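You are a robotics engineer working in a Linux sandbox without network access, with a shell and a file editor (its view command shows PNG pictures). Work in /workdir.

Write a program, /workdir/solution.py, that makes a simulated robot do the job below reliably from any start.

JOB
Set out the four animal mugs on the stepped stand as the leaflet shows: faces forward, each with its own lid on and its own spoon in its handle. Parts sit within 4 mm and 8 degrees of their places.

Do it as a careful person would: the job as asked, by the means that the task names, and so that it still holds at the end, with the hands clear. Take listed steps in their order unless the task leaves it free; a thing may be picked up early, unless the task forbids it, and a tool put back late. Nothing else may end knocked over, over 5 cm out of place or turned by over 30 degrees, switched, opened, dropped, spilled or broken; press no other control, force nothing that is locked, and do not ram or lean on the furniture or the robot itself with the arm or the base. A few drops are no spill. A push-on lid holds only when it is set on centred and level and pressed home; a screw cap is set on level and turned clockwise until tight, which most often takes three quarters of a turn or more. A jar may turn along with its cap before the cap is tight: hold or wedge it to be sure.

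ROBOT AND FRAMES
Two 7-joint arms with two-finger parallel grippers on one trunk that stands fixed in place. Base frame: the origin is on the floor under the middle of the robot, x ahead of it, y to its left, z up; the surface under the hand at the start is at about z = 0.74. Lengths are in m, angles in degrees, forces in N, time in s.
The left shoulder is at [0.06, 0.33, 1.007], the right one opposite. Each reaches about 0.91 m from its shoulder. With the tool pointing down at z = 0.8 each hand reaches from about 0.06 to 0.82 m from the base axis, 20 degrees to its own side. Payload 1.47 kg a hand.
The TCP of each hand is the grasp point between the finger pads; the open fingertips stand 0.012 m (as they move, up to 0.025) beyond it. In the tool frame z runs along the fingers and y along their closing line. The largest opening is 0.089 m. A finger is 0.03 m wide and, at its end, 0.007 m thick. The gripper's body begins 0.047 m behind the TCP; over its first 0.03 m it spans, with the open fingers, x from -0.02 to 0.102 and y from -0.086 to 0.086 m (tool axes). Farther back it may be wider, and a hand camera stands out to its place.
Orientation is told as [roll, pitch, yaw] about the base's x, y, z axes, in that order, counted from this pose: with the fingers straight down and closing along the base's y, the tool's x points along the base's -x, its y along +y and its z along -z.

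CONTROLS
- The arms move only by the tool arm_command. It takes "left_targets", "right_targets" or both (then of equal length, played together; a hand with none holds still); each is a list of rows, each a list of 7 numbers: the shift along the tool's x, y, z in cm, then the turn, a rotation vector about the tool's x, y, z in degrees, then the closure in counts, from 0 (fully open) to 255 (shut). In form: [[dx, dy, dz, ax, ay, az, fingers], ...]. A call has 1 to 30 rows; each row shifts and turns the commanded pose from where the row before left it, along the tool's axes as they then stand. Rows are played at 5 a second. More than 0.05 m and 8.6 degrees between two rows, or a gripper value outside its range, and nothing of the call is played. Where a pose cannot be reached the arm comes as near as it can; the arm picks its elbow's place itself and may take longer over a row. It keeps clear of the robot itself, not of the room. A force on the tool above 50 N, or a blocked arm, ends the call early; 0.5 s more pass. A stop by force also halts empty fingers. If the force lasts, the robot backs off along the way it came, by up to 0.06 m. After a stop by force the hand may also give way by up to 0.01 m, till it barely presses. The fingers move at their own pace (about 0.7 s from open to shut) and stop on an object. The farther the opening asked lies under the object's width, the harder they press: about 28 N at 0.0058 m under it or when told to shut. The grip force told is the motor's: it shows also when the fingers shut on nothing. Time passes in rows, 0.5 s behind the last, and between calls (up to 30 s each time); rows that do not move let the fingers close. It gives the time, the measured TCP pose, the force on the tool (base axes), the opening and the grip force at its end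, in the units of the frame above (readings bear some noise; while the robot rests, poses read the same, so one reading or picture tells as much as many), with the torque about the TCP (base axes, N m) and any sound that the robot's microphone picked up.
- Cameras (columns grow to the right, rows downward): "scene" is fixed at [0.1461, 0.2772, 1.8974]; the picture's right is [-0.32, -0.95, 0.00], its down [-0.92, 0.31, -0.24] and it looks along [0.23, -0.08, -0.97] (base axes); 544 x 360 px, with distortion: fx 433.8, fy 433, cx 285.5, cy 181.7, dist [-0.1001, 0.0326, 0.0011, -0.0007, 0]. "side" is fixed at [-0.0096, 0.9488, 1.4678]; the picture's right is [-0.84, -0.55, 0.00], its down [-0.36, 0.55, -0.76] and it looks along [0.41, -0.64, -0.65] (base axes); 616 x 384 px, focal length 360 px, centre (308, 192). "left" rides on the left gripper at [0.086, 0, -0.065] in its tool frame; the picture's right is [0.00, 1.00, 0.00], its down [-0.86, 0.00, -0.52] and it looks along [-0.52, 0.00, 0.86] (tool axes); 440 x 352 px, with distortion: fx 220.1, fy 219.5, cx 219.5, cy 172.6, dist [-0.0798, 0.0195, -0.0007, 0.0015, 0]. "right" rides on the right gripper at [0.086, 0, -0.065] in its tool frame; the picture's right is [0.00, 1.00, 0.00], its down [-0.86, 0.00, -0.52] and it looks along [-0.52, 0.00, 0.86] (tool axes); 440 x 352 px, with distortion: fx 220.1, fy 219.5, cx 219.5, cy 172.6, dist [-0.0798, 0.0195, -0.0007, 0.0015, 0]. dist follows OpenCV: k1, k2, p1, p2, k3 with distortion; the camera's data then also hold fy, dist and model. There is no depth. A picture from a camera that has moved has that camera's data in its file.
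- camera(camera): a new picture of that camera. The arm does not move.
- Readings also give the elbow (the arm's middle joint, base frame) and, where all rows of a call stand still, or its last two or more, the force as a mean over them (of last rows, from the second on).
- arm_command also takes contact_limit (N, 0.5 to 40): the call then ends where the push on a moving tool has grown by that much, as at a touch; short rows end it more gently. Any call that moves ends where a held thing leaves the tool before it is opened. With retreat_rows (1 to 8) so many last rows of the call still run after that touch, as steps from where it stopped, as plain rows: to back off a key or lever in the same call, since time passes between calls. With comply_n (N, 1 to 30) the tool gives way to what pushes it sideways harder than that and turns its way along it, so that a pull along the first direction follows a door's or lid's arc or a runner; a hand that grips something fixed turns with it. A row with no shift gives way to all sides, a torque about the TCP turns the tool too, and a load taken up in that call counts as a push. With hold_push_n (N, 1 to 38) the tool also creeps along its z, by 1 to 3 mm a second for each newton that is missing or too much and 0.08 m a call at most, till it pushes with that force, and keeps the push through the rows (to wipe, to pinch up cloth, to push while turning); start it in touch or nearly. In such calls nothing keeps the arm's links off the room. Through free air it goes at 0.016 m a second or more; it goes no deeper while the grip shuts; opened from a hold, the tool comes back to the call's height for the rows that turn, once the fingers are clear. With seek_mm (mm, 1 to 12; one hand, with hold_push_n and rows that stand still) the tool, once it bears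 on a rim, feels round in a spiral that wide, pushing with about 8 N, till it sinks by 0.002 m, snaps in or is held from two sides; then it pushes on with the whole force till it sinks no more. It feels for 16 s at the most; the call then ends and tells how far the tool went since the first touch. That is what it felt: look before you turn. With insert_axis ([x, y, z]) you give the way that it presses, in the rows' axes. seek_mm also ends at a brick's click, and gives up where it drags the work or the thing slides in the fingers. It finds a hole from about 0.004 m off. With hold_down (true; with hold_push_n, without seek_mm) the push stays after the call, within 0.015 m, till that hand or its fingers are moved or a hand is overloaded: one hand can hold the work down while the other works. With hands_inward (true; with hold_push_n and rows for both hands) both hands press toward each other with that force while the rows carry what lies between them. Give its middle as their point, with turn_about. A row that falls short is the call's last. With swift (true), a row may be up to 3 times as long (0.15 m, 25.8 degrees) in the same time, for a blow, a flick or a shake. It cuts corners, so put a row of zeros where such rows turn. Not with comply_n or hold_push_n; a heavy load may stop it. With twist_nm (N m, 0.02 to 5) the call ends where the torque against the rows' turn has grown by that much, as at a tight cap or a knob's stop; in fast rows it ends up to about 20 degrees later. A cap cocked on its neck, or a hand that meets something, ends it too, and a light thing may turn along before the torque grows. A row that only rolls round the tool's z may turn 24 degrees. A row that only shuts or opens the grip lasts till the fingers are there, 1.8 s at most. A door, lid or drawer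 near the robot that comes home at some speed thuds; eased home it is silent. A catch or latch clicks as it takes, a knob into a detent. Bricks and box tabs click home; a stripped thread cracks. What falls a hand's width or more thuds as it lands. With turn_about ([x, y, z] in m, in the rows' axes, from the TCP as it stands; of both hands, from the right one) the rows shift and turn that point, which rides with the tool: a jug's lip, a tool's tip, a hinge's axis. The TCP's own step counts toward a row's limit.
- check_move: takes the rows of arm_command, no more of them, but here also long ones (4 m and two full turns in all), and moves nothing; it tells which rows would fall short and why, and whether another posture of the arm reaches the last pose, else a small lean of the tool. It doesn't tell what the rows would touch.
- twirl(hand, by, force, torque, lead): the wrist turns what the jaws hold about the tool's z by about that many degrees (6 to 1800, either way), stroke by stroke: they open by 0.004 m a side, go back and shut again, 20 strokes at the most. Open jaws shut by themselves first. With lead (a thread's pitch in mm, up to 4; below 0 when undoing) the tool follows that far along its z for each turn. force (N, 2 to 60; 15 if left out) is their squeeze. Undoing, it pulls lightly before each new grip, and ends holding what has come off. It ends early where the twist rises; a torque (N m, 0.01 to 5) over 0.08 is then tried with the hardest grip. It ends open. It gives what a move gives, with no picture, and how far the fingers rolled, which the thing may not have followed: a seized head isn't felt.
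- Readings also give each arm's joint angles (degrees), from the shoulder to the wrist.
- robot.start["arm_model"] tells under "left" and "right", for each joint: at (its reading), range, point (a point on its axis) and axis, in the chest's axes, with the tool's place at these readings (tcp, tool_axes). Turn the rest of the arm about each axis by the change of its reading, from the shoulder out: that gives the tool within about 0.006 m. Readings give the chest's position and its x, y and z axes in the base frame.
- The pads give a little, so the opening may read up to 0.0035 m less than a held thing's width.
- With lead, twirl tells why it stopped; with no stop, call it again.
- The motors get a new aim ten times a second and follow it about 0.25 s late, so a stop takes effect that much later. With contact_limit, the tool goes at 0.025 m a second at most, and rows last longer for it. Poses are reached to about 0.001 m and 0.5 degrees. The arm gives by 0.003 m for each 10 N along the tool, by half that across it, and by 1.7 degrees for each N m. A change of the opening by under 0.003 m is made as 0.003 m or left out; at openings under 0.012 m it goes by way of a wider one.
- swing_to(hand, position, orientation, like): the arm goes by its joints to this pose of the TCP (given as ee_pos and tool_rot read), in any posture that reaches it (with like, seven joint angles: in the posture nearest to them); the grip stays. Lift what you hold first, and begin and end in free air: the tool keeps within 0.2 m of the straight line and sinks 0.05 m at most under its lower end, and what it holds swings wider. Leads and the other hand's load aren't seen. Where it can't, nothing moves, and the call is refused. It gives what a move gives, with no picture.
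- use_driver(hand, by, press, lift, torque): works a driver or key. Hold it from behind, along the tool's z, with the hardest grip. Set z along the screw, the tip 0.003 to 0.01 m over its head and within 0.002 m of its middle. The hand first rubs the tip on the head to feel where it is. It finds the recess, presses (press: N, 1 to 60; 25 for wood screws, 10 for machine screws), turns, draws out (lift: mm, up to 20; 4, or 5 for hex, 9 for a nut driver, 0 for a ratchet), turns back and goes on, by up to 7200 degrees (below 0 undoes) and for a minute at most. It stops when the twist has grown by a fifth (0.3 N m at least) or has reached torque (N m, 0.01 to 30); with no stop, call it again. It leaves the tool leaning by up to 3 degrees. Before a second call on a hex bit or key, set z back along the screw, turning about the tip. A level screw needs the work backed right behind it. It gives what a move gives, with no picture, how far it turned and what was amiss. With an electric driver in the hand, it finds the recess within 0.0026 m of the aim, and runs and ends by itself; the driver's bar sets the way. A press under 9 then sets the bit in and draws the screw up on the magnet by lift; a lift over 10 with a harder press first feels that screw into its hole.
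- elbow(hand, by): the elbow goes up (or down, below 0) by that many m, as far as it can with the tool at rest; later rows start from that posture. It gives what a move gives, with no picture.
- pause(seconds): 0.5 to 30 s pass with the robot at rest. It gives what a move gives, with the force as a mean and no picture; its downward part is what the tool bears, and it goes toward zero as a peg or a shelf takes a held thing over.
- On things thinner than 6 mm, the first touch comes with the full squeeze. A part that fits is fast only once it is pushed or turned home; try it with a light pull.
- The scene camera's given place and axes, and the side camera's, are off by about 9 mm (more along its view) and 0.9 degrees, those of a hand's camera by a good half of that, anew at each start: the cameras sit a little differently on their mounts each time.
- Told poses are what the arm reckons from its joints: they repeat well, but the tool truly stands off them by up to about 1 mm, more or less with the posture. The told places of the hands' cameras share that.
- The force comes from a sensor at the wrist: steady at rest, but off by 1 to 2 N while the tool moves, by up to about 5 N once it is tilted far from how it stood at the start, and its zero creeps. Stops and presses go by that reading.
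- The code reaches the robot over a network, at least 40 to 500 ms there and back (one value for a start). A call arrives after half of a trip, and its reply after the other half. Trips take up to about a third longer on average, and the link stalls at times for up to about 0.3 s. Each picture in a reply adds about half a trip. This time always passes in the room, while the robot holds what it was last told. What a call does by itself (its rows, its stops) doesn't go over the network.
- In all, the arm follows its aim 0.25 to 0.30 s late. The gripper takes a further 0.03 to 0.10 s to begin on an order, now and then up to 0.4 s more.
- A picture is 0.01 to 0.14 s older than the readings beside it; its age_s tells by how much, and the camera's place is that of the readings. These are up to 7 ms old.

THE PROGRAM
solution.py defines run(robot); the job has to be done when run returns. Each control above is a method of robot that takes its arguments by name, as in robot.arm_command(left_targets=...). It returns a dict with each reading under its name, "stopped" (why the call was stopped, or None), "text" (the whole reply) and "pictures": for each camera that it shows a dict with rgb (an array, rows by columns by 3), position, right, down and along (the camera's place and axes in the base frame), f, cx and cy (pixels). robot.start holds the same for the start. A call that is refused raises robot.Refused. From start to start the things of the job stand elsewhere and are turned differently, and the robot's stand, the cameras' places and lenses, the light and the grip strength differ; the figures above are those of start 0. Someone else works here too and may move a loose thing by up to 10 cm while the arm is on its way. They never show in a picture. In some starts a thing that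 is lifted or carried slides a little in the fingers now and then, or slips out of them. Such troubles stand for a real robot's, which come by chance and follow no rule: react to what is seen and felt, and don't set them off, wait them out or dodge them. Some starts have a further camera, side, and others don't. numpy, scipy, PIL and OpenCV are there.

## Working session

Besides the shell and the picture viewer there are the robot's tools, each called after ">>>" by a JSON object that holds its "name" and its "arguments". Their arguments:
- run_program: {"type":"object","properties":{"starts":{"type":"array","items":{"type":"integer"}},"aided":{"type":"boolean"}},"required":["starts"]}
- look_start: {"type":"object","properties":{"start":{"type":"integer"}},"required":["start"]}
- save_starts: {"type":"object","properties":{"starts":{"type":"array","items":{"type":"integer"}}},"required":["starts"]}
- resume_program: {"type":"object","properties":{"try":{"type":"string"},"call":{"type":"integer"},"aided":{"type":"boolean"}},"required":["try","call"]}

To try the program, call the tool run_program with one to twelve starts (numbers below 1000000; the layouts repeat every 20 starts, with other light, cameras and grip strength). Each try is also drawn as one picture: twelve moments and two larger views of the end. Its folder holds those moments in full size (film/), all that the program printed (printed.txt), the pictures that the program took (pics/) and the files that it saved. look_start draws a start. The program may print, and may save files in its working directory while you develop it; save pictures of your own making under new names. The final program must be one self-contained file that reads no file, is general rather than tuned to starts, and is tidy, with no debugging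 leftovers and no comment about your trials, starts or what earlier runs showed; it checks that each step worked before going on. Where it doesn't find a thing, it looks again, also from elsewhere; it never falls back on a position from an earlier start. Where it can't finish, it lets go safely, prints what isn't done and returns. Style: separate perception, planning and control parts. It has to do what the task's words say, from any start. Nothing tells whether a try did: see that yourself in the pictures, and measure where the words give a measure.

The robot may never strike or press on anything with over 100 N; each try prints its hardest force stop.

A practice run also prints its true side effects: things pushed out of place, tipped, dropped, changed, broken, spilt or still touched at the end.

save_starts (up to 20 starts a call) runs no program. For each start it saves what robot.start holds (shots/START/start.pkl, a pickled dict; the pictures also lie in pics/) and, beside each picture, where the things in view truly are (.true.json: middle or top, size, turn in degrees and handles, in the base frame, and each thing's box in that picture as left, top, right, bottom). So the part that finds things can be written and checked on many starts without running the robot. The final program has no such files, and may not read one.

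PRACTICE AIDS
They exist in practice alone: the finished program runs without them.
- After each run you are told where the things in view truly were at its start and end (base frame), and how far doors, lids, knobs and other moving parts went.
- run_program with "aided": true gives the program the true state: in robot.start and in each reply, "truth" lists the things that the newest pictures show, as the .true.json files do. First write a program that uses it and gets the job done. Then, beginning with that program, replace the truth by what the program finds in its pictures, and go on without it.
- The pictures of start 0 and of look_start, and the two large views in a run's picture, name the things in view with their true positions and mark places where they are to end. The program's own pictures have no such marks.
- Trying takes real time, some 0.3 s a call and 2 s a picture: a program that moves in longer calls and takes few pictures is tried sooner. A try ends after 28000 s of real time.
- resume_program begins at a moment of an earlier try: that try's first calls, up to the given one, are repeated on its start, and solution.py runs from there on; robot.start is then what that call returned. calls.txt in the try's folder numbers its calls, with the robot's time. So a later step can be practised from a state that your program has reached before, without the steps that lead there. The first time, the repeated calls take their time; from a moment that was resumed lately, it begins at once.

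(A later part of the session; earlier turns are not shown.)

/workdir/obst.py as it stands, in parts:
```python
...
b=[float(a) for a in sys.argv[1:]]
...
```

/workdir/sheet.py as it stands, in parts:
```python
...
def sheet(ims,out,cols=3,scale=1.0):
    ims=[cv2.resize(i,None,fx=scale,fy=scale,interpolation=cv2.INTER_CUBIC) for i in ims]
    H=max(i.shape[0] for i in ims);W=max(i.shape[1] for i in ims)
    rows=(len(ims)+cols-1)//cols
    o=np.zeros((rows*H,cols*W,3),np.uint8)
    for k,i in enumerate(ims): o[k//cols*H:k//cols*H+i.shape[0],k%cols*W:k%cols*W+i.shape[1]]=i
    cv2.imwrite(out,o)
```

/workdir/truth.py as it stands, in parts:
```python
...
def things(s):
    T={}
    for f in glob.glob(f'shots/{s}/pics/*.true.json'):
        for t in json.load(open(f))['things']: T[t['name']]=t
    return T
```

```bash
cd /workdir && cat explore_base.py && cat truth.py sheet.py && cat solution.py | tail -120
```

```text
import numpy as np, pickle, time, math
from scipy.spatial.transform import Rotation as Rot
import numpy as np
from scipy.spatial.transform import Rotation as Rot
class Kin:
    def __init__(s,m,origin):
        s.at=np.radians(m['at']); s.lim=np.radians(m['range']); s.pt=np.array(m['point'])+origin
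        s.ax=np.array(m['axis']); s.ax/=np.linalg.norm(s.ax,axis=1)[:,None]
        s.tcp=np.array(m['tcp'])+origin; s.R=Rot.from_matrix(np.array(m['tool_axes']).T).as_matrix()
    def fk(s,q):
        q=np.atleast_2d(q); n=len(q); R=np.tile(np.eye(3),(n,1,1)); t=np.zeros((n,3)); P=[];A=[]
        for j in range(7):
            P.append(R@s.pt[j]+t); A.append(R@s.ax[j])
            Rj=Rot.from_rotvec((q[:,j]-s.at[j])[:,None]*s.ax[j]).as_matrix()
            t=t+(R@(s.pt[j]-Rj@s.pt[j])[...,None])[...,0]; R=R@Rj
        return R@s.tcp+t,R@s.R,np.stack(P,1),np.stack(A,1)
    def ik(s,p,R,q,it=60):
        q=np.array(np.atleast_2d(q),float)
        for _ in range(it):
            t,Q,P,A=s.fk(q)
            e=np.concatenate([p-t,0.3*Rot.from_matrix(R@Q.transpose(0,2,1)).as_rotvec()],1)
            J=np.concatenate([np.cross(A,t[:,None]-P),0.3*A],2).transpose(0,2,1); J[:,:,2]=0
            dq=(J.transpose(0,2,1)@np.linalg.solve(J@J.transpose(0,2,1)+1e-4*np.eye(6),e[...,None]))[...,0]
            q+=dq*np.minimum(1,0.4/np.abs(dq).max(1))[:,None]
        return q,np.linalg.norm(e,axis=1)
R0=np.diag([-1.,1.,-1.])
def rpy(r,p,y): return Rot.from_euler('xyz',[r,p,y],degrees=True).as_matrix()@R0
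def torpy(R): return Rot.from_matrix(R@R0).as_euler('xyz',degrees=True)
CAM=np.array([0.086,0,-0.065]); ALONG=np.array([-0.516,0,0.8566])
def wrap(a): return (a+np.pi)%(2*np.pi)-np.pi
class X:
    def __init__(s,robot):
        s.r=robot; s.last=robot.start; s.g={'left':0,'right':0}; s.log=[]
        s.K={h:Kin(robot.start['arm_model'][h],np.array([0,0,1.007])) for h in s.g}
    def pose(s,h): return np.array(s.last[h+'_ee_pos']),rpy(*s.last[h+'_tool_rot'])
    def rows(s,h,p,R,g=None,step=0.045,astep=8.0):
        p0,Ra=s.pose(h); g=s.g[h] if g is None else g
        rv=Rot.from_matrix(Ra.T@R).as_rotvec()
        n=max(1,int(math.ceil(max(np.linalg.norm(np.array(p)-p0)/step,np.degrees(np.linalg.norm(rv))/astep))))
        out=[];Rc=Ra
        for i in range(n):
            out.append([*(Rc.T@(np.array(p)-p0)/n*100),*np.degrees(rv/n),g]); Rc=Rc@Rot.from_rotvec(rv/n).as_matrix()
        return [[float(v) for v in r] for r in out]
    def rep(s,w,h,p,R,t):
        q,Q=s.pose(h)
        print(w,h[0],np.round(p,3),np.round(torpy(R)),'err',np.round((q-p)*1000,1),round(np.degrees(np.linalg.norm(Rot.from_matrix(Q.T@R).as_rotvec())),2),'t',s.last['t'],s.last['stopped'],round(time.time()-t,1),np.round(s.last[h+'_joint angles']).astype(int),'F',s.last[h+'_wrist_force'],'w',s.last[h+'_grip_width'],s.last[h+'_grasp_force'])
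    def move(s,h,p,R,g=None,step=0.045,astep=8.0,still=0,**k):
        rows=s.rows(h,p,R,g,step,astep)
        if g is not None: s.g[h]=g
        rows+=[[0,0,0,0,0,0,s.g[h]]]*still
        t=time.time()
        for i in range(0,len(rows),30):
            s.last=s.r.arm_command(**{h+'_targets':rows[i:i+30]},**k)
        s.rep('move',h,p,R,t)
        return s.last
    def grip(s,h,g):
        s.g[h]=g; s.last=s.r.arm_command(**{h+'_targets':[[0,0,0,0,0,0,g]]}); print('grip',g,s.last[h+'_grip_width'],s.last[h+'_grasp_force'],s.last[h+'_wrist_force'],s.last[h+'_ee_pos'],s.last['t'])
    def ik(s,h,p,R):
        K=s.K[h]; sg=np.sign(K.ax[0][2]); d=np.array(p)-K.pt[0]; az=np.arctan2(d[1],d[0])
        yaw=np.radians(torpy(R)[2])
        q0=np.array([sg*az,0.2,0,2.0,0,1.0,sg*wrap(np.pi-(yaw-az))])
        q,e=K.ik(np.array(p),R,q0); q=q[0]; q[6]=wrap(q[6]); return np.degrees(q),e[0]
    def swing(s,h,p,R):
        q,e=s.ik(h,p,R); t=time.time()
        print('   like',np.round(q).astype(int),round(e,4))
        try: s.last=s.r.swing_to(hand=h,position=[float(v) for v in p],orientation=[float(v) for v in torpy(R)],like=[float(v) for v in q])
        except s.r.Refused as ex: print('REFUSED',ex); return False
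        s.rep('swing',h,p,R,t); return True
    def snap(s,h,tag):
        t=time.time()
        r=s.r.camera(camera=h)
        s.log.append((tag,h,dict(r),dict(s.last))); return r
    def view(s,h,target,R,d,tag):
        p=np.array(target)-R@(CAM+ALONG*d)
        if s.swing(h,p,R):
            s.last=s.r.pause(seconds=0.5); s.rep('pause',h,p,R,time.time()); s.snap(h,tag)
    def save(s): pickle.dump((s.r.start,s.log),open('log.pkl','wb'))
import json,glob
def things(s):
    T={}
    for f in glob.glob(f'shots/{s}/pics/*.true.json'):
        for t in json.load(open(f))['things']: T[t['name']]=t
    return T
import cv2,numpy as np
def sheet(ims,out,cols=3,scale=1.0):
    ims=[cv2.resize(i,None,fx=scale,fy=scale,interpolation=cv2.INTER_CUBIC) for i in ims]
    H=max(i.shape[0] for i in ims);W=max(i.shape[1] for i in ims)
    rows=(len(ims)+cols-1)//cols
    o=np.zeros((rows*H,cols*W,3),np.uint8)
    for k,i in enumerate(ims): o[k//cols*H:k//cols*H+i.shape[0],k%cols*W:k%cols*W+i.shape[1]]=i
    cv2.imwrite(out,o)
import numpy as np, pickle, time, math
from scipy.spatial.transform import Rotation as Rot
import numpy as np
from scipy.spatial.transform import Rotation as Rot
class Kin:
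    def __init__(s,m,origin):
        s.at=np.radians(m['at']); s.lim=np.radians(m['range']); s.pt=np.array(m['point'])+origin
        s.ax=np.array(m['axis']); s.ax/=np.linalg.norm(s.ax,axis=1)[:,None]
        s.tcp=np.array(m['tcp'])+origin; s.R=Rot.from_matrix(np.array(m['tool_axes']).T).as_matrix()
    def fk(s,q):
        q=np.atleast_2d(q); n=len(q); R=np.tile(np.eye(3),(n,1,1)); t=np.zeros((n,3)); P=[];A=[]
        for j in range(7):
            P.append(R@s.pt[j]+t); A.append(R@s.ax[j])
            Rj=Rot.from_rotvec((q[:,j]-s.at[j])[:,None]*s.ax[j]).as_matrix()
            t=t+(R@(s.pt[j]-Rj@s.pt[j])[...,None])[...,0]; R=R@Rj
        return R@s.tcp+t,R@s.R,np.stack(P,1),np.stack(A,1)
    def ik(s,p,R,q,it=60):
        q=np.array(np.atleast_2d(q),float)
        for _ in range(it):
            t,Q,P,A=s.fk(q)
            e=np.concatenate([p-t,0.3*Rot.from_matrix(R@Q.transpose(0,2,1)).as_rotvec()],1)
            J=np.concatenate([np.cross(A,t[:,None]-P),0.3*A],2).transpose(0,2,1); J[:,:,2]=0
            dq=(J.transpose(0,2,1)@np.linalg.solve(J@J.transpose(0,2,1)+1e-4*np.eye(6),e[...,None]))[...,0]
            q+=dq*np.minimum(1,0.4/np.abs(dq).max(1))[:,None]
        return q,np.linalg.norm(e,axis=1)
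R0=np.diag([-1.,1.,-1.])
def rpy(r,p,y): return Rot.from_euler('xyz',[r,p,y],degrees=True).as_matrix()@R0
def torpy(R): return Rot.from_matrix(R@R0).as_euler('xyz',degrees=True)
CAM=np.array([0.086,0,-0.065]); ALONG=np.array([-0.516,0,0.8566])
def wrap(a): return (a+np.pi)%(2*np.pi)-np.pi
class X:
    def __init__(s,robot):
        s.r=robot; s.last=robot.start; s.g={'left':0,'right':0}; s.log=[]
        s.K={h:Kin(robot.start['arm_model'][h],np.array([0,0,1.007])) for h in s.g}
    def pose(s,h): return np.array(s.last[h+'_ee_pos']),rpy(*s.last[h+'_tool_rot'])
    def rows(s,h,p,R,g=None,step=0.045,astep=8.0):
        p0,Ra=s.pose(h); g=s.g[h] if g is None else g
        rv=Rot.from_matrix(Ra.T@R).as_rotvec()
        n=max(1,int(math.ceil(max(np.linalg.norm(np.array(p)-p0)/step,np.degrees(np.linalg.norm(rv))/astep))))
        out=[];Rc=Ra
        for i in range(n):
            out.append([*(Rc.T@(np.array(p)-p0)/n*100),*np.degrees(rv/n),g]); Rc=Rc@Rot.from_rotvec(rv/n).as_matrix()
        return [[float(v) for v in r] for r in out]
    def rep(s,w,h,p,R,t):
        q,Q=s.pose(h)
        print(w,h[0],np.round(p,3),np.round(torpy(R)),'err',np.round((q-p)*1000,1),round(np.degrees(np.linalg.norm(Rot.from_matrix(Q.T@R).as_rotvec())),2),'t',s.last['t'],s.last['stopped'],round(time.time()-t,1),np.round(s.last[h+'_joint angles']).astype(int),'F',s.last[h+'_wrist_force'],'w',s.last[h+'_grip_width'],s.last[h+'_grasp_force'])
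    def move(s,h,p,R,g=None,step=0.045,astep=8.0,still=0,**k):
        rows=s.rows(h,p,R,g,step,astep)
        if g is not None: s.g[h]=g
        rows+=[[0,0,0,0,0,0,s.g[h]]]*still
        t=time.time()
        for i in range(0,len(rows),30):
            s.last=s.r.arm_command(**{h+'_targets':rows[i:i+30]},**k)
        s.rep('move',h,p,R,t)
        return s.last
    def grip(s,h,g):
        s.g[h]=g; s.last=s.r.arm_command(**{h+'_targets':[[0,0,0,0,0,0,g]]}); print('grip',g,s.last[h+'_grip_width'],s.last[h+'_grasp_force'],s.last[h+'_wrist_force'],s.last[h+'_ee_pos'],s.last['t'])
    def ik(s,h,p,R):
        K=s.K[h]; sg=np.sign(K.ax[0][2]); d=np.array(p)-K.pt[0]; az=np.arctan2(d[1],d[0])
        yaw=np.radians(torpy(R)[2])
        q0=np.array([sg*az,0.2,0,2.0,0,1.0,sg*wrap(np.pi-(yaw-az))])
        q,e=K.ik(np.array(p),R,q0); q=q[0]; q[6]=wrap(q[6]); return np.degrees(q),e[0]
    def swing(s,h,p,R):
        q,e=s.ik(h,p,R); t=time.time()
        print('   like',np.round(q).astype(int),round(e,4))
        try: s.last=s.r.swing_to(hand=h,position=[float(v) for v in p],orientation=[float(v) for v in torpy(R)],like=[float(v) for v in q])
        except s.r.Refused as ex: print('REFUSED',ex); return False
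        s.rep('swing',h,p,R,t); return True
    def snap(s,h,tag):
        t=time.time()
        r=s.r.camera(camera=h)
        s.log.append((tag,h,dict(r),dict(s.last))); return r
    def view(s,h,target,R,d,tag):
        p=np.array(target)-R@(CAM+ALONG*d)
        if s.swing(h,p,R):
            s.last=s.r.pause(seconds=0.5); s.rep('pause',h,p,R,time.time()); s.snap(h,tag)
    def save(s): pickle.dump((s.r.start,s.log),open('log.pkl','wb'))
def rotz(a): a=np.radians(a);c,s=np.cos(a),np.sin(a); return np.array([[c,-s,0],[s,c,0],[0,0,1.]])
def run(robot):
    x=X(robot); up=np.array([0,0,1.])
    def show(n):
        for t in x.last.get('truth',[]):
            if n in t['name']: print('   TRUTH',t['name'],t['centre'],t['yaw'],t['tilt'],t['foot_top_z'])
    sy=-88.7; S=np.array([0.3896,0.2091,0.74]); ring=S+rotz(sy)@[0.06,0.06,0.062]
    print('ring',ring)
    x.swing('right',[0.3,-0.45,1.05],rpy(0,0,60))
    h='left'; m=np.array([0.5995,0.576,0.80]); R=rpy(0,0,134)
    x.swing(h,m+0.2*up,R); x.move(h,m+0.1*up,R); x.snap(h,'mug_pre')
    x.move(h,m,R,contact_limit=6); x.snap(h,'mug_at'); x.grip(h,255); x.snap(h,'mug_held'); show('frog mug')
    x.move(h,m+0.18*up,R,still=3); x.snap(h,'mug_lifted'); show('frog mug')
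    R=rpy(0,0,sy); p=ring+0.06*up
    x.swing(h,p+0.11*up,R); x.move(h,p+0.015*up,R,still=3); x.snap(h,'mug_over'); show('frog mug')
    x.move(h,p-0.006*up,R,contact_limit=3,step=0.002); x.snap(h,'mug_down'); show('frog mug')
    x.last=robot.pause(seconds=1); x.rep('pause',h,p,R,0)
    x.grip(h,0); x.move(h,p+0.11*up,R); x.snap(h,'mug_after'); show('frog mug')
    x.swing(h,[0.35,0.55,1.05],rpy(0,0,200))
    h='right'; l=np.array([0.2615,-0.0331,0.74+0.022+0.025]); R=rpy(0,0,-83)
    x.swing(h,l+0.2*up,R); x.move(h,l+0.07*up,R,g=130); x.snap(h,'lid_pre')
    x.move(h,l,R,contact_limit=6); x.snap(h,'lid_at'); x.grip(h,255); x.snap(h,'lid_held'); show('frog lid')
    x.move(h,l+0.18*up,R,still=3); x.snap(h,'lid_lifted'); show('frog lid')
    R=rpy(0,0,sy); p=ring+(0.072-0.008+0.047)*up
    x.swing(h,p+0.06*up,R); x.snap(h,'lid_high'); x.move(h,p+0.015*up,R,still=3); x.snap(h,'lid_over'); show('frog')
    x.move(h,p-0.008*up,R,contact_limit=3,step=0.002); x.snap(h,'lid_down'); show('frog')
    x.last=robot.pause(seconds=1); x.rep('pause',h,p,R,0)
    x.grip(h,130); x.move(h,p+0.08*up,R); x.snap(h,'lid_after'); show('frog')
    s=np.array([0.488,-0.168,0.859-0.028+0.024]); R=rpy(0,0,-90)
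    x.swing(h,s+0.15*up,R); x.move(h,s+0.06*up,R,g=150); x.snap(h,'sp_pre')
    x.move(h,s,R,contact_limit=6); x.snap(h,'sp_at'); x.grip(h,255); x.snap(h,'sp_held'); show('green')
    x.move(h,s+0.15*up,R,still=3); x.snap(h,'sp_lifted'); show('green')
    R=rpy(0,0,sy); p=ring+rotz(sy)@[0.064,0,0.068]+(s[2]-0.748)*up
    x.swing(h,p+0.03*up,R); x.snap(h,'sp_high'); x.move(h,p+0.004*up,R,still=3); x.snap(h,'sp_over'); show('green')
    x.move(h,p-0.07*up,R,contact_limit=2,step=0.003); x.snap(h,'sp_down'); show('green'); show('frog')
    x.last=robot.pause(seconds=1); x.rep('pause',h,p,R,0)
    x.grip(h,170); show('green'); x.move(h,p+0.03*up,R); x.snap(h,'sp_after'); show('green')
    x.save()
```

```bash
cd /workdir && cat fit_stand.py fit_mug.py fit_lid.py fing.py obst.py; python3 -c "
import pickle
s=pickle.load(open('shots/0/start.pkl','rb'))
for k,v in s.items():
    if k=='pictures': print({c:{a:(b if a!='rgb' else b.shape) for a,b in p.items()} for c,p in v.items()})
    elif k=='text': print(v)
    else: print(k,v)
"; cat shots/0/pics/000_scene.true.json | head -c 3000
```

```text
from vis0 import *
from sheet import sheet
S,L=pickle.load(open('runs/006_start0/log.pkl','rb'))
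V=[(l[1],View(l[2]['pictures'][l[1]])) for l in L if l[0].startswith('stand')]
# x: mounts(12), stand x,y,z,yaw, geometry: xl,xr,yb,yf,zlow,rr,rz
x=np.r_[np.zeros(12),0.39,0.209,0.74,np.radians(-89),-0.095,0.059,0.0575,-0.0575,0.022,0.0385,0.002,0.062]
def model(x):
    xl,xr,yb,yf,zl,rr,rz,zh=x[16:]
    r=[circle([a,b,z+rz],rr,40) for a,b,z in [(xl,yb,zh),(xr,yb,zh),(xl,yf,zl),(xr,yf,zl)]]
    w,d=0.15,0.115
    e=[line([w,0,zh],[w,d,zh]),line([w,d,zh],[-w,d,zh],24),line([-w,d,zh],[-w,0,zh]),line([-w,-0.04,zl],[-w,-d,zl],8),line([-w,-d,zl],[w,-d,zl],24),line([w,-d,zl],[w,-0.04,zl],8)]
    P=np.vstack([a[0] for a in r+e]);T=np.vstack([a[1] for a in r+e]); R=rotz(x[15])
    return P@R.T+x[12:15],T@R.T
def setm(x):
    for h,v in V: v.set(x[:6] if h=='left' else x[6:12])
for it,Lr in enumerate([12,10,6,4,3,3]):
    setm(x); P,T=model(x); obs=[]
    for h,v in V:
        uv,n=normals(v,P,T); o=np.arange(-Lr-4,Lr+4.1,0.5)
        pr=np.log(v.sample(uv[:,None]+o[None,:,None]*n[:,None])+8)[...,1:].mean(2)
        ridge=gaussian_filter1d(pr,5,axis=1,order=2); edge=gaussian_filter1d(pr,1.5,axis=1,order=1)
        r=np.where((np.arange(len(P))<160)[:,None],ridge*8,edge)[:,8:-8]
        d,st=peak(r,o[8:-8]); ok=free(uv)&(st>0.015)
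        obs.append((uv+d[:,None]*n,n,ok))
    def res(x):
        setm(x); P,T=model(x)
        return np.concatenate([((v.project(P)-u)*n).sum(1)[ok] for (h,v),(u,n,ok) in zip(V,obs)]+[[1000*(x[14]-0.74)]])
    r=least_squares(res,x,loss='cauchy',f_scale=max(0.3,Lr/5),x_scale=0.001); x=r.x
    print(np.median(np.abs(r.fun)),x[:6],x[6:12],x[12:15],np.degrees(x[15]),x[16:])
setm(x);P,T=model(x)
for (h,v),(u,n,ok) in zip(V,obs):
    e=((v.project(P)-u)*n).sum(1)
    m=ok&(np.abs(e)<1.5); sh=np.linalg.lstsq(n[m],e[m],rcond=None)[0]; print(h,np.median(np.abs(e[ok])),sh)
np.save('mount0.npy',x)
sheet([draw(V[i][1],[P],2) for i in [0,2,3,7]],'v/a.png',2)
from vis0 import *
from sheet import sheet
S,L=pickle.load(open('runs/006_start0/log.pkl','rb'))
L4=pickle.load(open('runs/004_start0/log.pkl','rb'))
m=np.load('mount0.npy')
ims=[]
for name,x0 in [('fox',[0.445,0.481,-123]),('koala',[0.333,0.696,-18])]:
    V=[View(l[2]['pictures'][l[1]]) for l in L+L4 if l[0].startswith(name+'mug')]
    for v in V: v.set(m[:6])
    a=np.radians(x0[2]); x=np.array([x0[0]-0.0185*np.cos(a),x0[1]-0.0185*np.sin(a),a,0.812,0.0365,0.0325,0.065,0.808,0.0085,0.0045])
    def model(x):
        cs=[circle([0,0,x[3]],x[4],60),circle([0,0,x[3]],x[5],60),circle([x[6],0,x[7]],x[8],24),circle([x[6],0,x[7]],x[9],16)]
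        R=rotz(x[2]); return np.vstack([c[0] for c in cs])@R.T+[x[0],x[1],0],np.vstack([c[1] for c in cs])@R.T
    for Lr in [2.5,2,2,1.5,1.5]:
        P,T=model(x); obs=[]
        for v in V:
            uv,n=normals(v,P,T); o=np.arange(-Lr-3,Lr+3.1,0.25)
            pr=v.sample(uv[:,None]+o[None,:,None]*n[:,None])
            r=np.linalg.norm(gaussian_filter1d(pr,2,axis=1,order=1),axis=2)[:,12:-12]
            d,st=peak(r,o[12:-12]); obs.append((uv+d[:,None]*n,n,free(uv)&(st>1.5)&(np.abs(d)<Lr-.2)))
        def res(x):
            P,T=model(x); return np.concatenate([((v.project(P)-u)*n).sum(1)[ok] for v,(u,n,ok) in zip(V,obs)])
        r=least_squares(res,x,loss='cauchy',f_scale=0.4,x_scale=0.001); x=r.x
    print(name,np.median(np.abs(r.fun)),x,np.degrees(x[2]))
    P,T=model(x)
    R=rotz(x[2]); ex=[circle([0,0,0.74],0.030,30)[0]@R.T+[x[0],x[1],0],circle([0.065,0,0.752],0.0085,12)[0]@R.T+[x[0],x[1],0]]
    ims+=[draw(v,[P[::2]]+ex,3,(v.project(np.array([[x0[0],x0[1],0.79]]))[0],72)) for v in V]
sheet(ims,'v/a.png',4)
from vis0 import *
from sheet import sheet
import sys
S,L=pickle.load(open('runs/007_start0/log.pkl','rb'))
L4=pickle.load(open('runs/004_start0/log.pkl','rb'))
m=np.load('mount0.npy')
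out={}
for name,x0 in [('bunny',[0.303,-0.253,124]),('frog',[0.262,-0.033,-83]),('fox',[0.387,-0.134,-82]),('koala',[0.655,-0.025,-176])]:
    V=[View(l[2]['pictures'][l[1]]) for l in L+L4 if l[0].startswith(name+'lid')]
    for v in V: v.set(m[6:12])
    x=np.array([x0[0],x0[1],0.750,0.039])
    def model(x): return circle(x[:3],x[3],72)
    for Lr in [4,3,2,2,1.5,1.5]:
        P,T=model(x); obs=[]
        for v in V:
            uv,n=normals(v,P,T); o=np.arange(-Lr-3,Lr+3.1,0.25)
            pr=v.sample(uv[:,None]+o[None,:,None]*n[:,None])
            r=np.linalg.norm(gaussian_filter1d(pr,2,axis=1,order=1),axis=2)[:,12:-12]
            d,st=peak(r,o[12:-12]); obs.append((uv+d[:,None]*n,n,free(uv)&(st>1.5)&(np.abs(d)<Lr-.2)))
        def res(x):
            P,T=model(x); return np.concatenate([((v.project(P)-u)*n).sum(1)[ok] for v,(u,n,ok) in zip(V,obs)])
        r=least_squares(res,x,loss='cauchy',f_scale=0.4,x_scale=0.001); x=r.x
    print(name,np.median(np.abs(r.fun)),x)
    # rectify on the vertical plane through the ears
    a=np.radians(x0[2]); R=rotz(a)
    X,Z=np.meshgrid(np.arange(-0.045,0.045,0.00015),np.arange(0.05,0,-0.00015))
    G=np.stack([X,0*X,Z],-1)@R.T+[x[0],x[1],0.74]
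    ims=[]
    order=sorted(V,key=lambda v:abs((v.p-x[:3])@R[:,0]))[:3]
    for v in order:
        im=v.sample(v.project(G))[:,:,::-1].clip(0,255); im=np.ascontiguousarray((im*1.3).clip(0,255).astype(np.uint8))
        for xx in np.arange(-0.04,0.041,0.01):
            for zz in np.arange(0.01,0.05,0.01): cv2.circle(im,(int((xx+0.045)/0.00015),int((0.05-zz)/0.00015)),1,(255,255,0),-1)
        ims.append(im)
    out[name]=ims
sheet(sum(out.values(),[]),'v/a.png',3)
from vis0 import *
from sheet import sheet
S,L=pickle.load(open('runs/006_start0/log.pkl','rb'))
x=np.load('mount0.npy')
R0=np.diag([-1.,1.,-1.])
def rpy(r,p,y): return Rot.from_euler('xyz',[r,p,y],degrees=True).as_matrix()@R0
ims=[]
for l in L:
    pic=l[2]['pictures'][l[1]]; R=rpy(*l[3][l[1]+'_tool_rot']); p=np.array(l[3][l[1]+'_ee_pos'])
    v=View(pic); print(l[1],R.T@(v.p0-p),np.degrees(Rot.from_matrix(R.T@v.R0).as_euler('xyz')))
for i in [10,15]:
    l=L[i]; pic=l[2]['pictures'][l[1]]; R=rpy(*l[3][l[1]+'_tool_rot']); p=np.array(l[3][l[1]+'_ee_pos'])
    v=View(pic); v.set(x[:6] if l[1]=='left' else x[6:12])
    P=[]
    for sg in [-1,1]:
        y=sg*0.04445
        for a,b in [([0.015,y,0.012],[-0.015,y,0.012]),([-0.015,y,0.012],[-0.015,y,-0.025]),([0.015,y,0.012],[0.015,y,-0.025]),([0.015,y,0.012],[0.015,y+sg*0.007,0.012]),([0.015,y+sg*.007,0.012],[0.015,y+sg*0.007,-0.01])]:
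            P.append(line(a,b,8)[0]@R.T+p)
    v.rgb=(255*(v.rgb/255.)**0.5).astype(np.uint8)
    ims.append(draw(v,P,4)[200*4:])
sheet(ims,'v/a.png',1)
from vis0 import *
from sheet import sheet
S,L=pickle.load(open('runs/006_start0/log.pkl','rb'))
L4=pickle.load(open('runs/004_start0/log.pkl','rb'))
m=np.load('mount0.npy')
V=[]
for l in L4:
    if l[0] in('frogmug','leaf-0.12_0.07','foxmug'): v=View(l[2]['pictures'][l[1]]); v.set(m[:6]); V.append(v)
v=View(S['pictures']['left']); v.set(m[:6]); V.append(v)
V+=[View(S['pictures']['side']),View(S['pictures']['scene'])]
def boxl(h,z0,z1,R,c):
    P=[]
    for z in (z0,z1):
        q=[[-h[0],-h[1],z],[h[0],-h[1],z],[h[0],h[1],z],[-h[0],h[1],z]]
        P+=[line(q[i],q[(i+1)%4],20)[0] for i in range(4)]
    return np.vstack(P)@R.T+c
R=rotz(np.radians(-84)); c=np.array([0.734,0.259,0.74])
q=[[-.21,-.0965,0],[.21,-.0965,0],[.21,.055,.265],[-.21,.055,.265]]
P=np.vstack([line(q[i],q[(i+1)%4],30)[0] for i in range(4)])@R.T+c
import sys
b=[float(a) for a in sys.argv[1:]]
Rb=rotz(np.radians(b[2])); cb=np.array([b[0],b[1],0.74])
B=boxl(b[3:5],0,b[5],Rb,cb)
q=[[-b[6],-b[4],b[7]],[b[6],-b[4],b[7]],[b[6],-b[4],b[8]],[-b[6],-b[4],b[8]]]
Lb=np.vstack([line(q[i],q[(i+1)%4],12)[0] for i in range(4)])@Rb.T+cb
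sheet([draw(v,[P,B,Lb],2 if i<4 else 1.5)[:704,:880] for i,v in enumerate(V)],'v/a.png',3,0.72)
# triangulate picked corners (frogmug view, rotated-picture coordinates /2)
v=V[2]
def unrot(p): return [439-(p[0]/2-.25),351-(p[1]/2-.25)]
fm=[l for l in L4 if l[0]=='frogmug'][0]; v=View(fm[2]['pictures']['left']); v.set(m[:6])
lf=[l for l in L4 if l[0]=='leaf-0.12_0.07'][0]; w=View(lf[2]['pictures']['left']); w.set(m[:6])
s=V[3]
def tri(obs):
    A=0;bb=0
    for v,u in obs:
        d=v.rays([u])[0]; M=np.eye(3)-np.outer(d,d); A=A+M; bb=bb+M@v.p
    return np.linalg.solve(A,bb)
print('box top right front',tri([(v,unrot([1473-880,823-704])),(s,[905/2.5,565/2.5])]))
print('box bottom right',v.onz([unrot([1432-880,975-704])],0.74),s.onz([[857/2.5,513/2.5]],0.74),'left',v.onz([unrot([1055-880,975-704])],0.74))
stopped None
t: 0.0
left_ee_pos: [0.4082, 0.2182, 1.0931]
left_tool_rot: [0.0, 0.0, 0.1]
left_wrist_force: [0.0, 0.0, 0.0]
left_ft_torque: [0.0, 0.0, 0.0]
left_grip_width: 0.0889
left_grasp_force: 0.0
left_joint angles: [36.7, -22.5, -14.9, 117.5, -5.6, 84.3, -156.5]
left_elbow: [0.0161, 0.38, 1.2971]
right_ee_pos: [0.432, -0.1658, 1.0338]
right_tool_rot: [0.0, 0.0, 0.0]
right_wrist_force: [0.0, 0.0, 0.0]
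right_ft_torque: [0.0, 0.0, 0.0]
right_grip_width: 0.0889
right_grasp_force: 0.1
right_joint angles: [82.7, -23.5, -49.8, 119.9, -18.2, 76.5, -140.3]
right_elbow: [0.089, -0.4201, 1.289]
chest position: [0.0, -0.0001, 1.007]
chest axes: [[1.0, 0.0004, 0.0], [-0.0004, 1.0, 0.0], [0.0, 0.0, 1.0]]
t 0.0
left_ee_pos [0.4082, 0.2182, 1.0931]
left_tool_rot [0.0, 0.0, 0.1]
left_wrist_force [0.0, 0.0, 0.0]
left_ft_torque [0.0, 0.0, 0.0]
left_grip_width 0.0889
left_grasp_force 0.0
left_joint angles [36.7, -22.5, -14.9, 117.5, -5.6, 84.3, -156.5]
left_elbow [0.0161, 0.38, 1.2971]
right_ee_pos [0.432, -0.1658, 1.0338]
right_tool_rot [0.0, 0.0, 0.0]
right_wrist_force [0.0, 0.0, 0.0]
right_ft_torque [0.0, 0.0, 0.0]
right_grip_width 0.0889
right_grasp_force 0.1
right_joint angles [82.7, -23.5, -49.8, 119.9, -18.2, 76.5, -140.3]
right_elbow [0.089, -0.4201, 1.289]
chest position [0.0, -0.0001, 1.007]
chest axes [[1.0, 0.0004, 0.0], [-0.0004, 1.0, 0.0], [0.0, 0.0, 1.0]]
{'scene': {'position': array([0.1461, 0.2772, 1.8974]), 'right': array([-0.3236, -0.9462,  0.    ]), 'down': array([-0.9175,  0.3138, -0.2442]), 'along': array([ 0.231 , -0.079 , -0.9697]), 'f': 433.8, 'cx': 285.5, 'cy': 181.7, 'fy': 433.0, 'dist': array([-0.1001,  0.0326,  0.0011, -0.0007,  0.    ]), 'model': 'radial', 'age_s': 0.081, 'rgb': (360, 544, 3)}, 'right': {'position': array([ 0.3459, -0.1654,  1.0986]), 'right': array([-1.8e-03,  1.0e+00, -8.0e-04]), 'down': array([0.8567, 0.002 , 0.5159]), 'along': array([ 5.159e-01,  2.000e-04, -8.567e-01]), 'f': 220.1, 'cx': 219.5, 'cy': 172.6, 'fy': 219.5, 'dist': array([-0.0798,  0.0195, -0.0007,  0.0015,  0.    ]), 'model': 'radial', 'age_s': 0.048, 'rgb': (352, 440, 3)}, 'left': {'position': array([0.3218, 0.2182, 1.1576]), 'right': array([-2.5e-03,  1.0e+00, -8.0e-04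]), 'down': array([0.8566, 0.0026, 0.5159]), 'along': array([ 5.159e-01,  5.000e-04, -8.566e-01]), 'f': 220.1, 'cx': 219.5, 'cy': 172.6, 'fy': 219.5, 'dist': array([-0.0798,  0.0195, -0.0007,  0.0015,  0.    ]), 'model': 'radial', 'age_s': 0.051, 'rgb': (352, 440, 3)}, 'side': {'position': array([-0.0096,  0.9488,  1.4678]), 'right': array([-0.8382, -0.5454,  0.    ]), 'down': array([-0.3554,  0.5461, -0.7586]), 'along': array([ 0.4138, -0.6359, -0.6515]), 'f': 360.4, 'cx': 308.0, 'cy': 192.0, 'age_s': 0.105, 'rgb': (384, 616, 3)}}
arm_model {'left': {'at': [36.68, -22.46, -14.91, 117.51, -5.65, 84.32, -156.53], 'range': [[-175.0, 175.0], [-116.0, 118.0], [-175.0, 175.0], [-3.0, 181.0], [-175.0, 175.0], [-95.0, 178.0], [-175.0, 175.0]], 'point': [[0.06, 0.33, 0.0], [0.06, 0.33, 0.0], [-0.0298, 0.3969, 0.2708], [0.0159, 0.3797, 0.2902], [0.3387, 0.2482, 0.3328], [0.3387, 0.2482, 0.3328], [0.4084, 0.218, 0.2358]], 'axis': [[0.0, 0.0, -1.0], [0.5973, 0.802, 0.0], [0.3065, -0.2282, -0.9241], [0.3865, 0.917, -0.0983], [-0.9131, 0.3955, 0.0994], [0.3974, 0.9176, -0.0004], [0.0005, 0.0002, 1.0]], 'slides': [False, False, False, False, False, False, False], 'tcp': [0.4083, 0.218, 0.086], 'tool_axes': [[-1.0, -0.001, 0.0005], [-0.001, 1.0, -0.0002], [-0.0005, -0.0002, -1.0]]}, 'right': {'at': [82.69, -23.47, -49.78, 119.89, -18.22, 76.48, -140.26], 'range': [[-175.0, 175.0], [-116.0, 118.0], [-175.0, 175.0], [-3.0, 181.0], [-175.0, 175.0], [-95.0, 178.0], [-175.0, 175.0]], 'point': [[0.06, -0.33, 0.0], [0.06, -0.33, 0.0], [0.0452, -0.4457, 0.2688], [0.0889, -0.42, 0.2823], [0.3736, -0.2146, 0.2736], [0.3736, -0.2146, 0.2736], [0.4319, -0.166, 0.1766]], 'axis': [[0.0, 0.0, 1.0], [-0.9919, 0.1273, 0.0], [-0.0507, -0.395, 0.9173], [-0.5513, 0.7769, 0.3041], [0.7473, 0.6219, -0.2342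], [-0.6397, 0.7686, 0.0001], [-0.0004, -0.0001, -1.0]], 'slides': [False, False, False, False, False, False, False], 'tcp': [0.4319, -0.166, 0.0268], 'tool_axes': [[-1.0, -0.0004, 0.0004], [-0.0004, 1.0, -0.0001], [-0.0004, -0.0001, -1.0]]}}
{"time_s": 0.0, "things": [{"name": "stepped mug stand", "centre": [0.39, 0.209, 0.773], "size": [0.3, 0.23, 0.066], "yaw": -89.0, "tilt": 0, "foot_top_z": [0.74, 0.806], "box": [212, 140, 347, 249]}, {"name": "bunny mug", "centre": [0.286, 0.487, 0.776], "size": [0.11, 0.073, 0.072], "yaw": -118.0, "tilt": 0, "foot_top_z": [0.74, 0.812], "handles": [[0.264, 0.446, 0.782]], "box": [164, 252, 207, 283]}, {"name": "bunny lid", "centre": [0.303, -0.253, 0.762], "size": [0.078, 0.078, 0.044], "yaw": 124.0, "tilt": 0, "foot_top_z": [0.74, 0.784], "box": [434, 166, 461, 194]}, {"name": "pink china spoon", "centre": [0.489, -0.064, 0.803], "size": [0.023, 0.008, 0.11], "yaw": -90.0, "tilt": 2, "foot_top_z": [0.748, 0.859], "box": [361, 125, 372, 137]}, {"name": "frog mug", "centre": [0.587, 0.589, 0.776], "size": [0.11, 0.073, 0.072], "yaw": 134.0, "tilt": 0, "foot_top_z": [0.74, 0.812], "handles": [[0.554, 0.623, 0.782]], "box": [109, 151, 144, 192]}, {"name": "frog lid", "centre": [0.262, -0.033, 0.758], "size": [0.078, 0.078, 0.037], "yaw": -83.0, "tilt": 0, "foot_top_z": [0.74, 0.777], "box": [366, 204, 394, 233]}, {"name": "green china spoon", "centre": [0.489, -0.168, 0.803], "size": [0.023, 0.008, 0.11], "yaw": -90.0, "tilt": 2, "foot_top_z": [0.748, 0.859], "box": [396, 114, 408, 127]}, {"name": "fox mug", "centre": [0.445, 0.481, 0.776], "size": [0.11, 0.073, 0.072], "yaw": -123.0, "tilt": 0, "foot_top_z": [0.74, 0.812], "handles": [[0.419, 0.442, 0.782]], "box": [152, 191, 190, 224]}, {"name": "fox lid", "centre": [0.387, -0.134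, 0.758], "size": [0.078, 0.078, 0.037], "yaw": -82.0, "tilt": 0, "foot_top_z": [0.74, 0.777], "box": [383, 151, 411, 178]}, {"name": "orange china spoon", "centre": [0.489, -0.116, 0.803], "size": [0.023, 0.008, 0.11], "yaw": -90.0, "tilt": 2, "foot_top_z": [0.748, 0.859], "box": [379, 119, 390, 132]}, {"name": "koala mug", "centre": [0.333, 0.696, 0.776], "size": [0.11, 0.073, 0.072], "yaw": -18.0, "tilt": 0, "foot_top_z": [0.74, 0.812], "handles": [[0.378, 0.682, 0.782]], "box": [85, 253, 124, 297]}, {"name": "koala lid", "centre": [0.655, -0.025, 0.758], "size": [0.08, 0.078, 0.037], "yaw": -176.0, "tilt": 0, "foot_top_z": [0.74, 0.777], "box": [315, 78, 343, 104]}, {"name": "grey china spoon", "centre": [0.489, -0.012, 0.803], "size": [0.023, 0.008, 0.11], "yaw": -90.0, "tilt": 2, "foot_top_z": [0.748, 0.859], "box": [344, 131, 353, 143]}, {"name": "spoon block", "centre": [0.49, -0.09, 0.758], "size": [0.21, 0.056, 0.036], "yaw": -90.0, "tilt": 0, "foot_top_z": [0.74, 0.776], "box": [331, 117, 407, 157]}, {"name": "mug display leaflet", "centre": [0.734, 0.259, 0.873], "size": [0.42, 0.193, 0.265], "yaw": -84.0, "tilt": 0, "foot_top_z": [0.74, 1.005], "box": [122, 0, 308, 154]}]}
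```

View /workdir/start0/pics/000_scene.png

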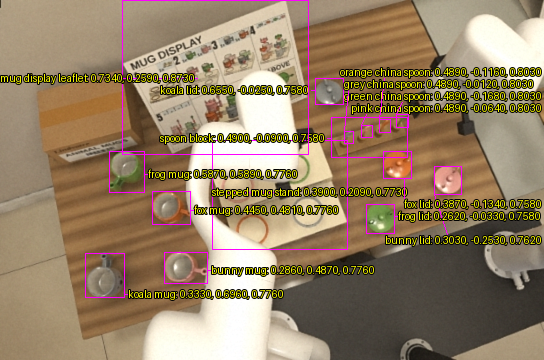

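```bash
cd /workdir && cat > t1.py <<'E'
import cv2,pickle,numpy as np
from sheet import sheet
ims=[]
for s in range(20):
    S=pickle.load(open(f'shots/{s}/start.pkl','rb'))
    im=S['pictures']['left']['rgb'][:,:,::-1].copy(); cv2.putText(im,str(s),(5,25),0,0.8,(0,255,255),2); ims.append(im)
sheet(ims,'v/a.png',5,0.85)
ims=[]
for s in range(20):
    S=pickle.load(open(f'shots/{s}/start.pkl','rb'))
    im=S['pictures']['scene']['rgb'][:,:,::-1].copy(); cv2.putText(im,str(s),(5,25),0,0.8,(0,255,255),2); ims.append(im)
sheet(ims,'v/b.png',4,0.85)
from truth import things
for s in range(20):
    T=things(s); print(s,' '.join(f"{n.split()[0][:3]}{n.split()[-1][:3]}({t['centre'][0]:.2f},{t['centre'][1]:.2f},{t['yaw']:.0f})" for n,t in T.items() if 'china' not in n))
E
python3 t1.py
```

```text
0 stesta(0.39,0.21,-89) bunmug(0.29,0.49,-118) bunlid(0.30,-0.25,124) fromug(0.59,0.59,134) frolid(0.26,-0.03,-83) foxmug(0.45,0.48,-123) foxlid(0.39,-0.13,-82) koamug(0.33,0.70,-18) koalid(0.66,-0.03,-176) spoblo(0.49,-0.09,-90) muglea(0.73,0.26,-84)
1 stesta(0.40,0.19,4) bunmug(0.29,0.49,-119) bunlid(0.39,-0.21,0) fromug(0.51,0.62,-161) frolid(0.27,-0.03,-90) foxmug(0.55,0.44,109) foxlid(0.58,-0.04,-3) koamug(0.32,0.67,-174) koalid(0.39,-0.02,-90) spoblo(0.49,-0.07,-93) muglea(0.74,0.11,-90)
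2 stesta(0.38,0.20,-92) bunmug(0.31,0.46,-7) bunlid(0.40,-0.24,-95) fromug(0.46,0.69,-66) frolid(0.28,-0.03,-92) foxmug(0.45,0.47,-110) foxlid(0.39,-0.12,-117) koamug(0.30,0.63,108) koalid(0.58,0.08,-161) spoblo(0.55,-0.12,-82) muglea(0.77,0.18,-90)
3 stesta(0.39,0.16,-90) bunmug(0.27,0.39,-94) bunlid(0.57,0.03,-43) fromug(0.44,0.54,-53) frolid(0.32,-0.11,-35) foxmug(0.58,0.39,39) foxlid(0.56,-0.09,-5) koamug(0.29,0.54,64) koalid(0.30,-0.25,-117) spoblo(0.45,-0.12,-101) muglea(0.75,0.07,-92)
4 stesta(0.45,0.26,-92) bunmug(0.31,0.50,-129) bunlid(0.40,-0.20,112) fromug(0.51,0.65,-57) frolid(0.25,0.01,-94) foxmug(0.50,0.50,7) foxlid(0.27,-0.13,-172) koamug(0.29,0.69,-75) koalid(0.37,0.00,-76) spoblo(0.53,-0.07,-73) muglea(0.73,0.28,-84)
5 stesta(0.53,0.31,-174) bunmug(0.45,0.55,-26) bunlid(0.56,-0.20,-110) fromug(0.52,0.76,151) frolid(0.45,0.07,-158) foxmug(0.62,0.54,-55) foxlid(0.39,-0.07,-20) koamug(0.38,0.71,-116) koalid(0.70,0.05,91) spoblo(0.55,0.04,-90)
6 stesta(0.56,0.24,-11) bunmug(0.38,0.52,-110) bunlid(0.50,-0.11,-130) fromug(0.66,0.61,-148) frolid(0.37,0.03,-89) foxmug(0.53,0.55,-85) foxlid(0.38,-0.09,-69) koamug(0.44,0.71,-36) koalid(0.54,0.02,-98) spoblo(0.65,-0.05,-99) muglea(0.85,0.23,-91)
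7 stesta(0.43,0.26,-90) bunmug(0.38,0.48,-179) bunlid(0.44,-0.07,-92) fromug(0.56,0.62,83) frolid(0.33,0.01,-4) foxmug(0.55,0.49,-23) foxlid(0.33,-0.11,164) koamug(0.39,0.65,159) koalid(0.44,0.03,-79) spoblo(0.56,-0.04,-77) muglea(0.78,0.20,-92)
8 stesta(0.41,0.25,88) bunmug(0.47,0.52,-118) bunlid(0.47,-0.03,-126) fromug(0.54,0.67,27) frolid(0.31,0.02,-88) foxmug(0.62,0.42,-105) foxlid(0.51,-0.24,-90) koamug(0.35,0.63,-82) koalid(0.62,0.25,78) spoblo(0.58,0.01,-89) muglea(0.81,0.11,-94)
9 stesta(0.49,0.31,-174) bunmug(0.27,0.38,83) bunlid(0.42,-0.07,-75) fromug(0.50,0.69,166) frolid(0.28,0.08,-93) foxmug(0.56,0.53,134) foxlid(0.31,-0.06,-178) koamug(0.31,0.65,-109) koalid(0.40,0.04,-83) spoblo(0.55,0.04,-109) muglea(0.78,0.30,-91)
10 stesta(0.56,0.20,-92) bunmug(0.75,0.37,10) bunlid(0.60,-0.12,-91) fromug(0.79,0.54,55) frolid(0.52,-0.01,179) foxmug(0.61,0.68,110) foxlid(0.49,-0.13,-111) koamug(0.55,0.54,171) koalid(0.52,-0.27,113) spoblo(0.73,-0.11,-74)
11 stesta(0.41,0.15,-90) bunmug(0.31,0.44,-112) bunlid(0.32,-0.30,146) fromug(0.51,0.52,-176) frolid(0.27,-0.07,-88) foxmug(0.41,0.40,-91) foxlid(0.30,-0.18,-85) koamug(0.34,0.59,-159) koalid(0.42,-0.11,-87) spoblo(0.51,-0.16,-89) muglea(0.68,0.18,-100)
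12 stesta(0.38,0.20,-91) bunmug(0.40,0.49,-4) bunlid(0.58,0.12,85) fromug(0.44,0.67,-127) frolid(0.26,-0.14,80) foxmug(0.56,0.48,13) foxlid(0.38,-0.15,-130) koamug(0.25,0.69,78) koalid(0.37,-0.03,-79) spoblo(0.49,-0.09,-90) muglea(0.76,0.27,-85)
13 stesta(0.46,0.16,5) bunmug(0.38,0.48,-103) bunlid(0.43,-0.28,-4) fromug(0.53,0.58,126) frolid(0.32,-0.04,-89) foxmug(0.53,0.42,88) foxlid(0.38,-0.17,-86) koamug(0.39,0.66,132) koalid(0.45,-0.06,108) spoblo(0.57,-0.15,-97) muglea(0.78,0.13,-102)
14 stesta(0.48,0.20,-94) bunmug(0.30,0.43,165) bunlid(0.42,-0.27,-81) fromug(0.42,0.71,131) frolid(0.28,-0.01,-74) foxmug(0.60,0.46,77) foxlid(0.29,-0.27,-98) koamug(0.46,0.51,164) koalid(0.40,-0.03,-74) spoblo(0.53,-0.10,-73) muglea(0.73,0.10,-90) teapan(0.46,-0.65,-90)
15 stesta(0.43,0.18,-7) bunmug(0.32,0.40,-124) bunlid(0.30,-0.31,85) fromug(0.43,0.60,-100) frolid(0.59,-0.13,111) foxmug(0.51,0.39,-175) foxlid(0.37,-0.14,30) koamug(0.29,0.60,109) koalid(0.28,-0.02,177) spoblo(0.48,-0.12,-88) muglea(0.71,0.17,-92)
16 stesta(0.40,0.30,-80) bunmug(0.61,0.57,-175) bunlid(0.45,-0.08,-76) fromug(0.52,0.73,31) frolid(0.41,0.06,-10) foxmug(0.63,0.36,-18) foxlid(0.32,-0.09,-79) koamug(0.38,0.58,151) koalid(0.43,-0.20,18) spoblo(0.61,0.07,-100) muglea(0.81,0.19,-90)
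17 stesta(0.48,0.21,-90) bunmug(0.39,0.48,-20) bunlid(0.49,-0.14,-101) fromug(0.63,0.67,73) frolid(0.52,-0.30,-109) foxmug(0.55,0.49,-123) foxlid(0.38,-0.27,-126) koamug(0.43,0.64,-50) koalid(0.47,-0.03,-77) spoblo(0.59,-0.09,-88) muglea(0.77,0.20,-85)
18 stesta(0.38,0.20,-87) bunmug(0.32,0.46,-99) bunlid(0.58,0.25,-3) fromug(0.53,0.62,-155) frolid(0.28,-0.24,52) foxmug(0.45,0.47,-146) foxlid(0.57,-0.17,112) koamug(0.30,0.66,121) koalid(0.31,-0.06,67) spoblo(0.46,-0.08,-78)
19 stesta(0.40,0.16,-89) bunmug(0.38,0.44,69) bunlid(0.43,-0.22,-104) fromug(0.46,0.60,-50) frolid(0.33,-0.06,-111) foxmug(0.56,0.43,-44) foxlid(0.32,-0.20,99) koamug(0.32,0.60,84) koalid(0.46,-0.10,-73) spoblo(0.56,-0.05,-89) muglea(0.74,-0.03,-89)
```

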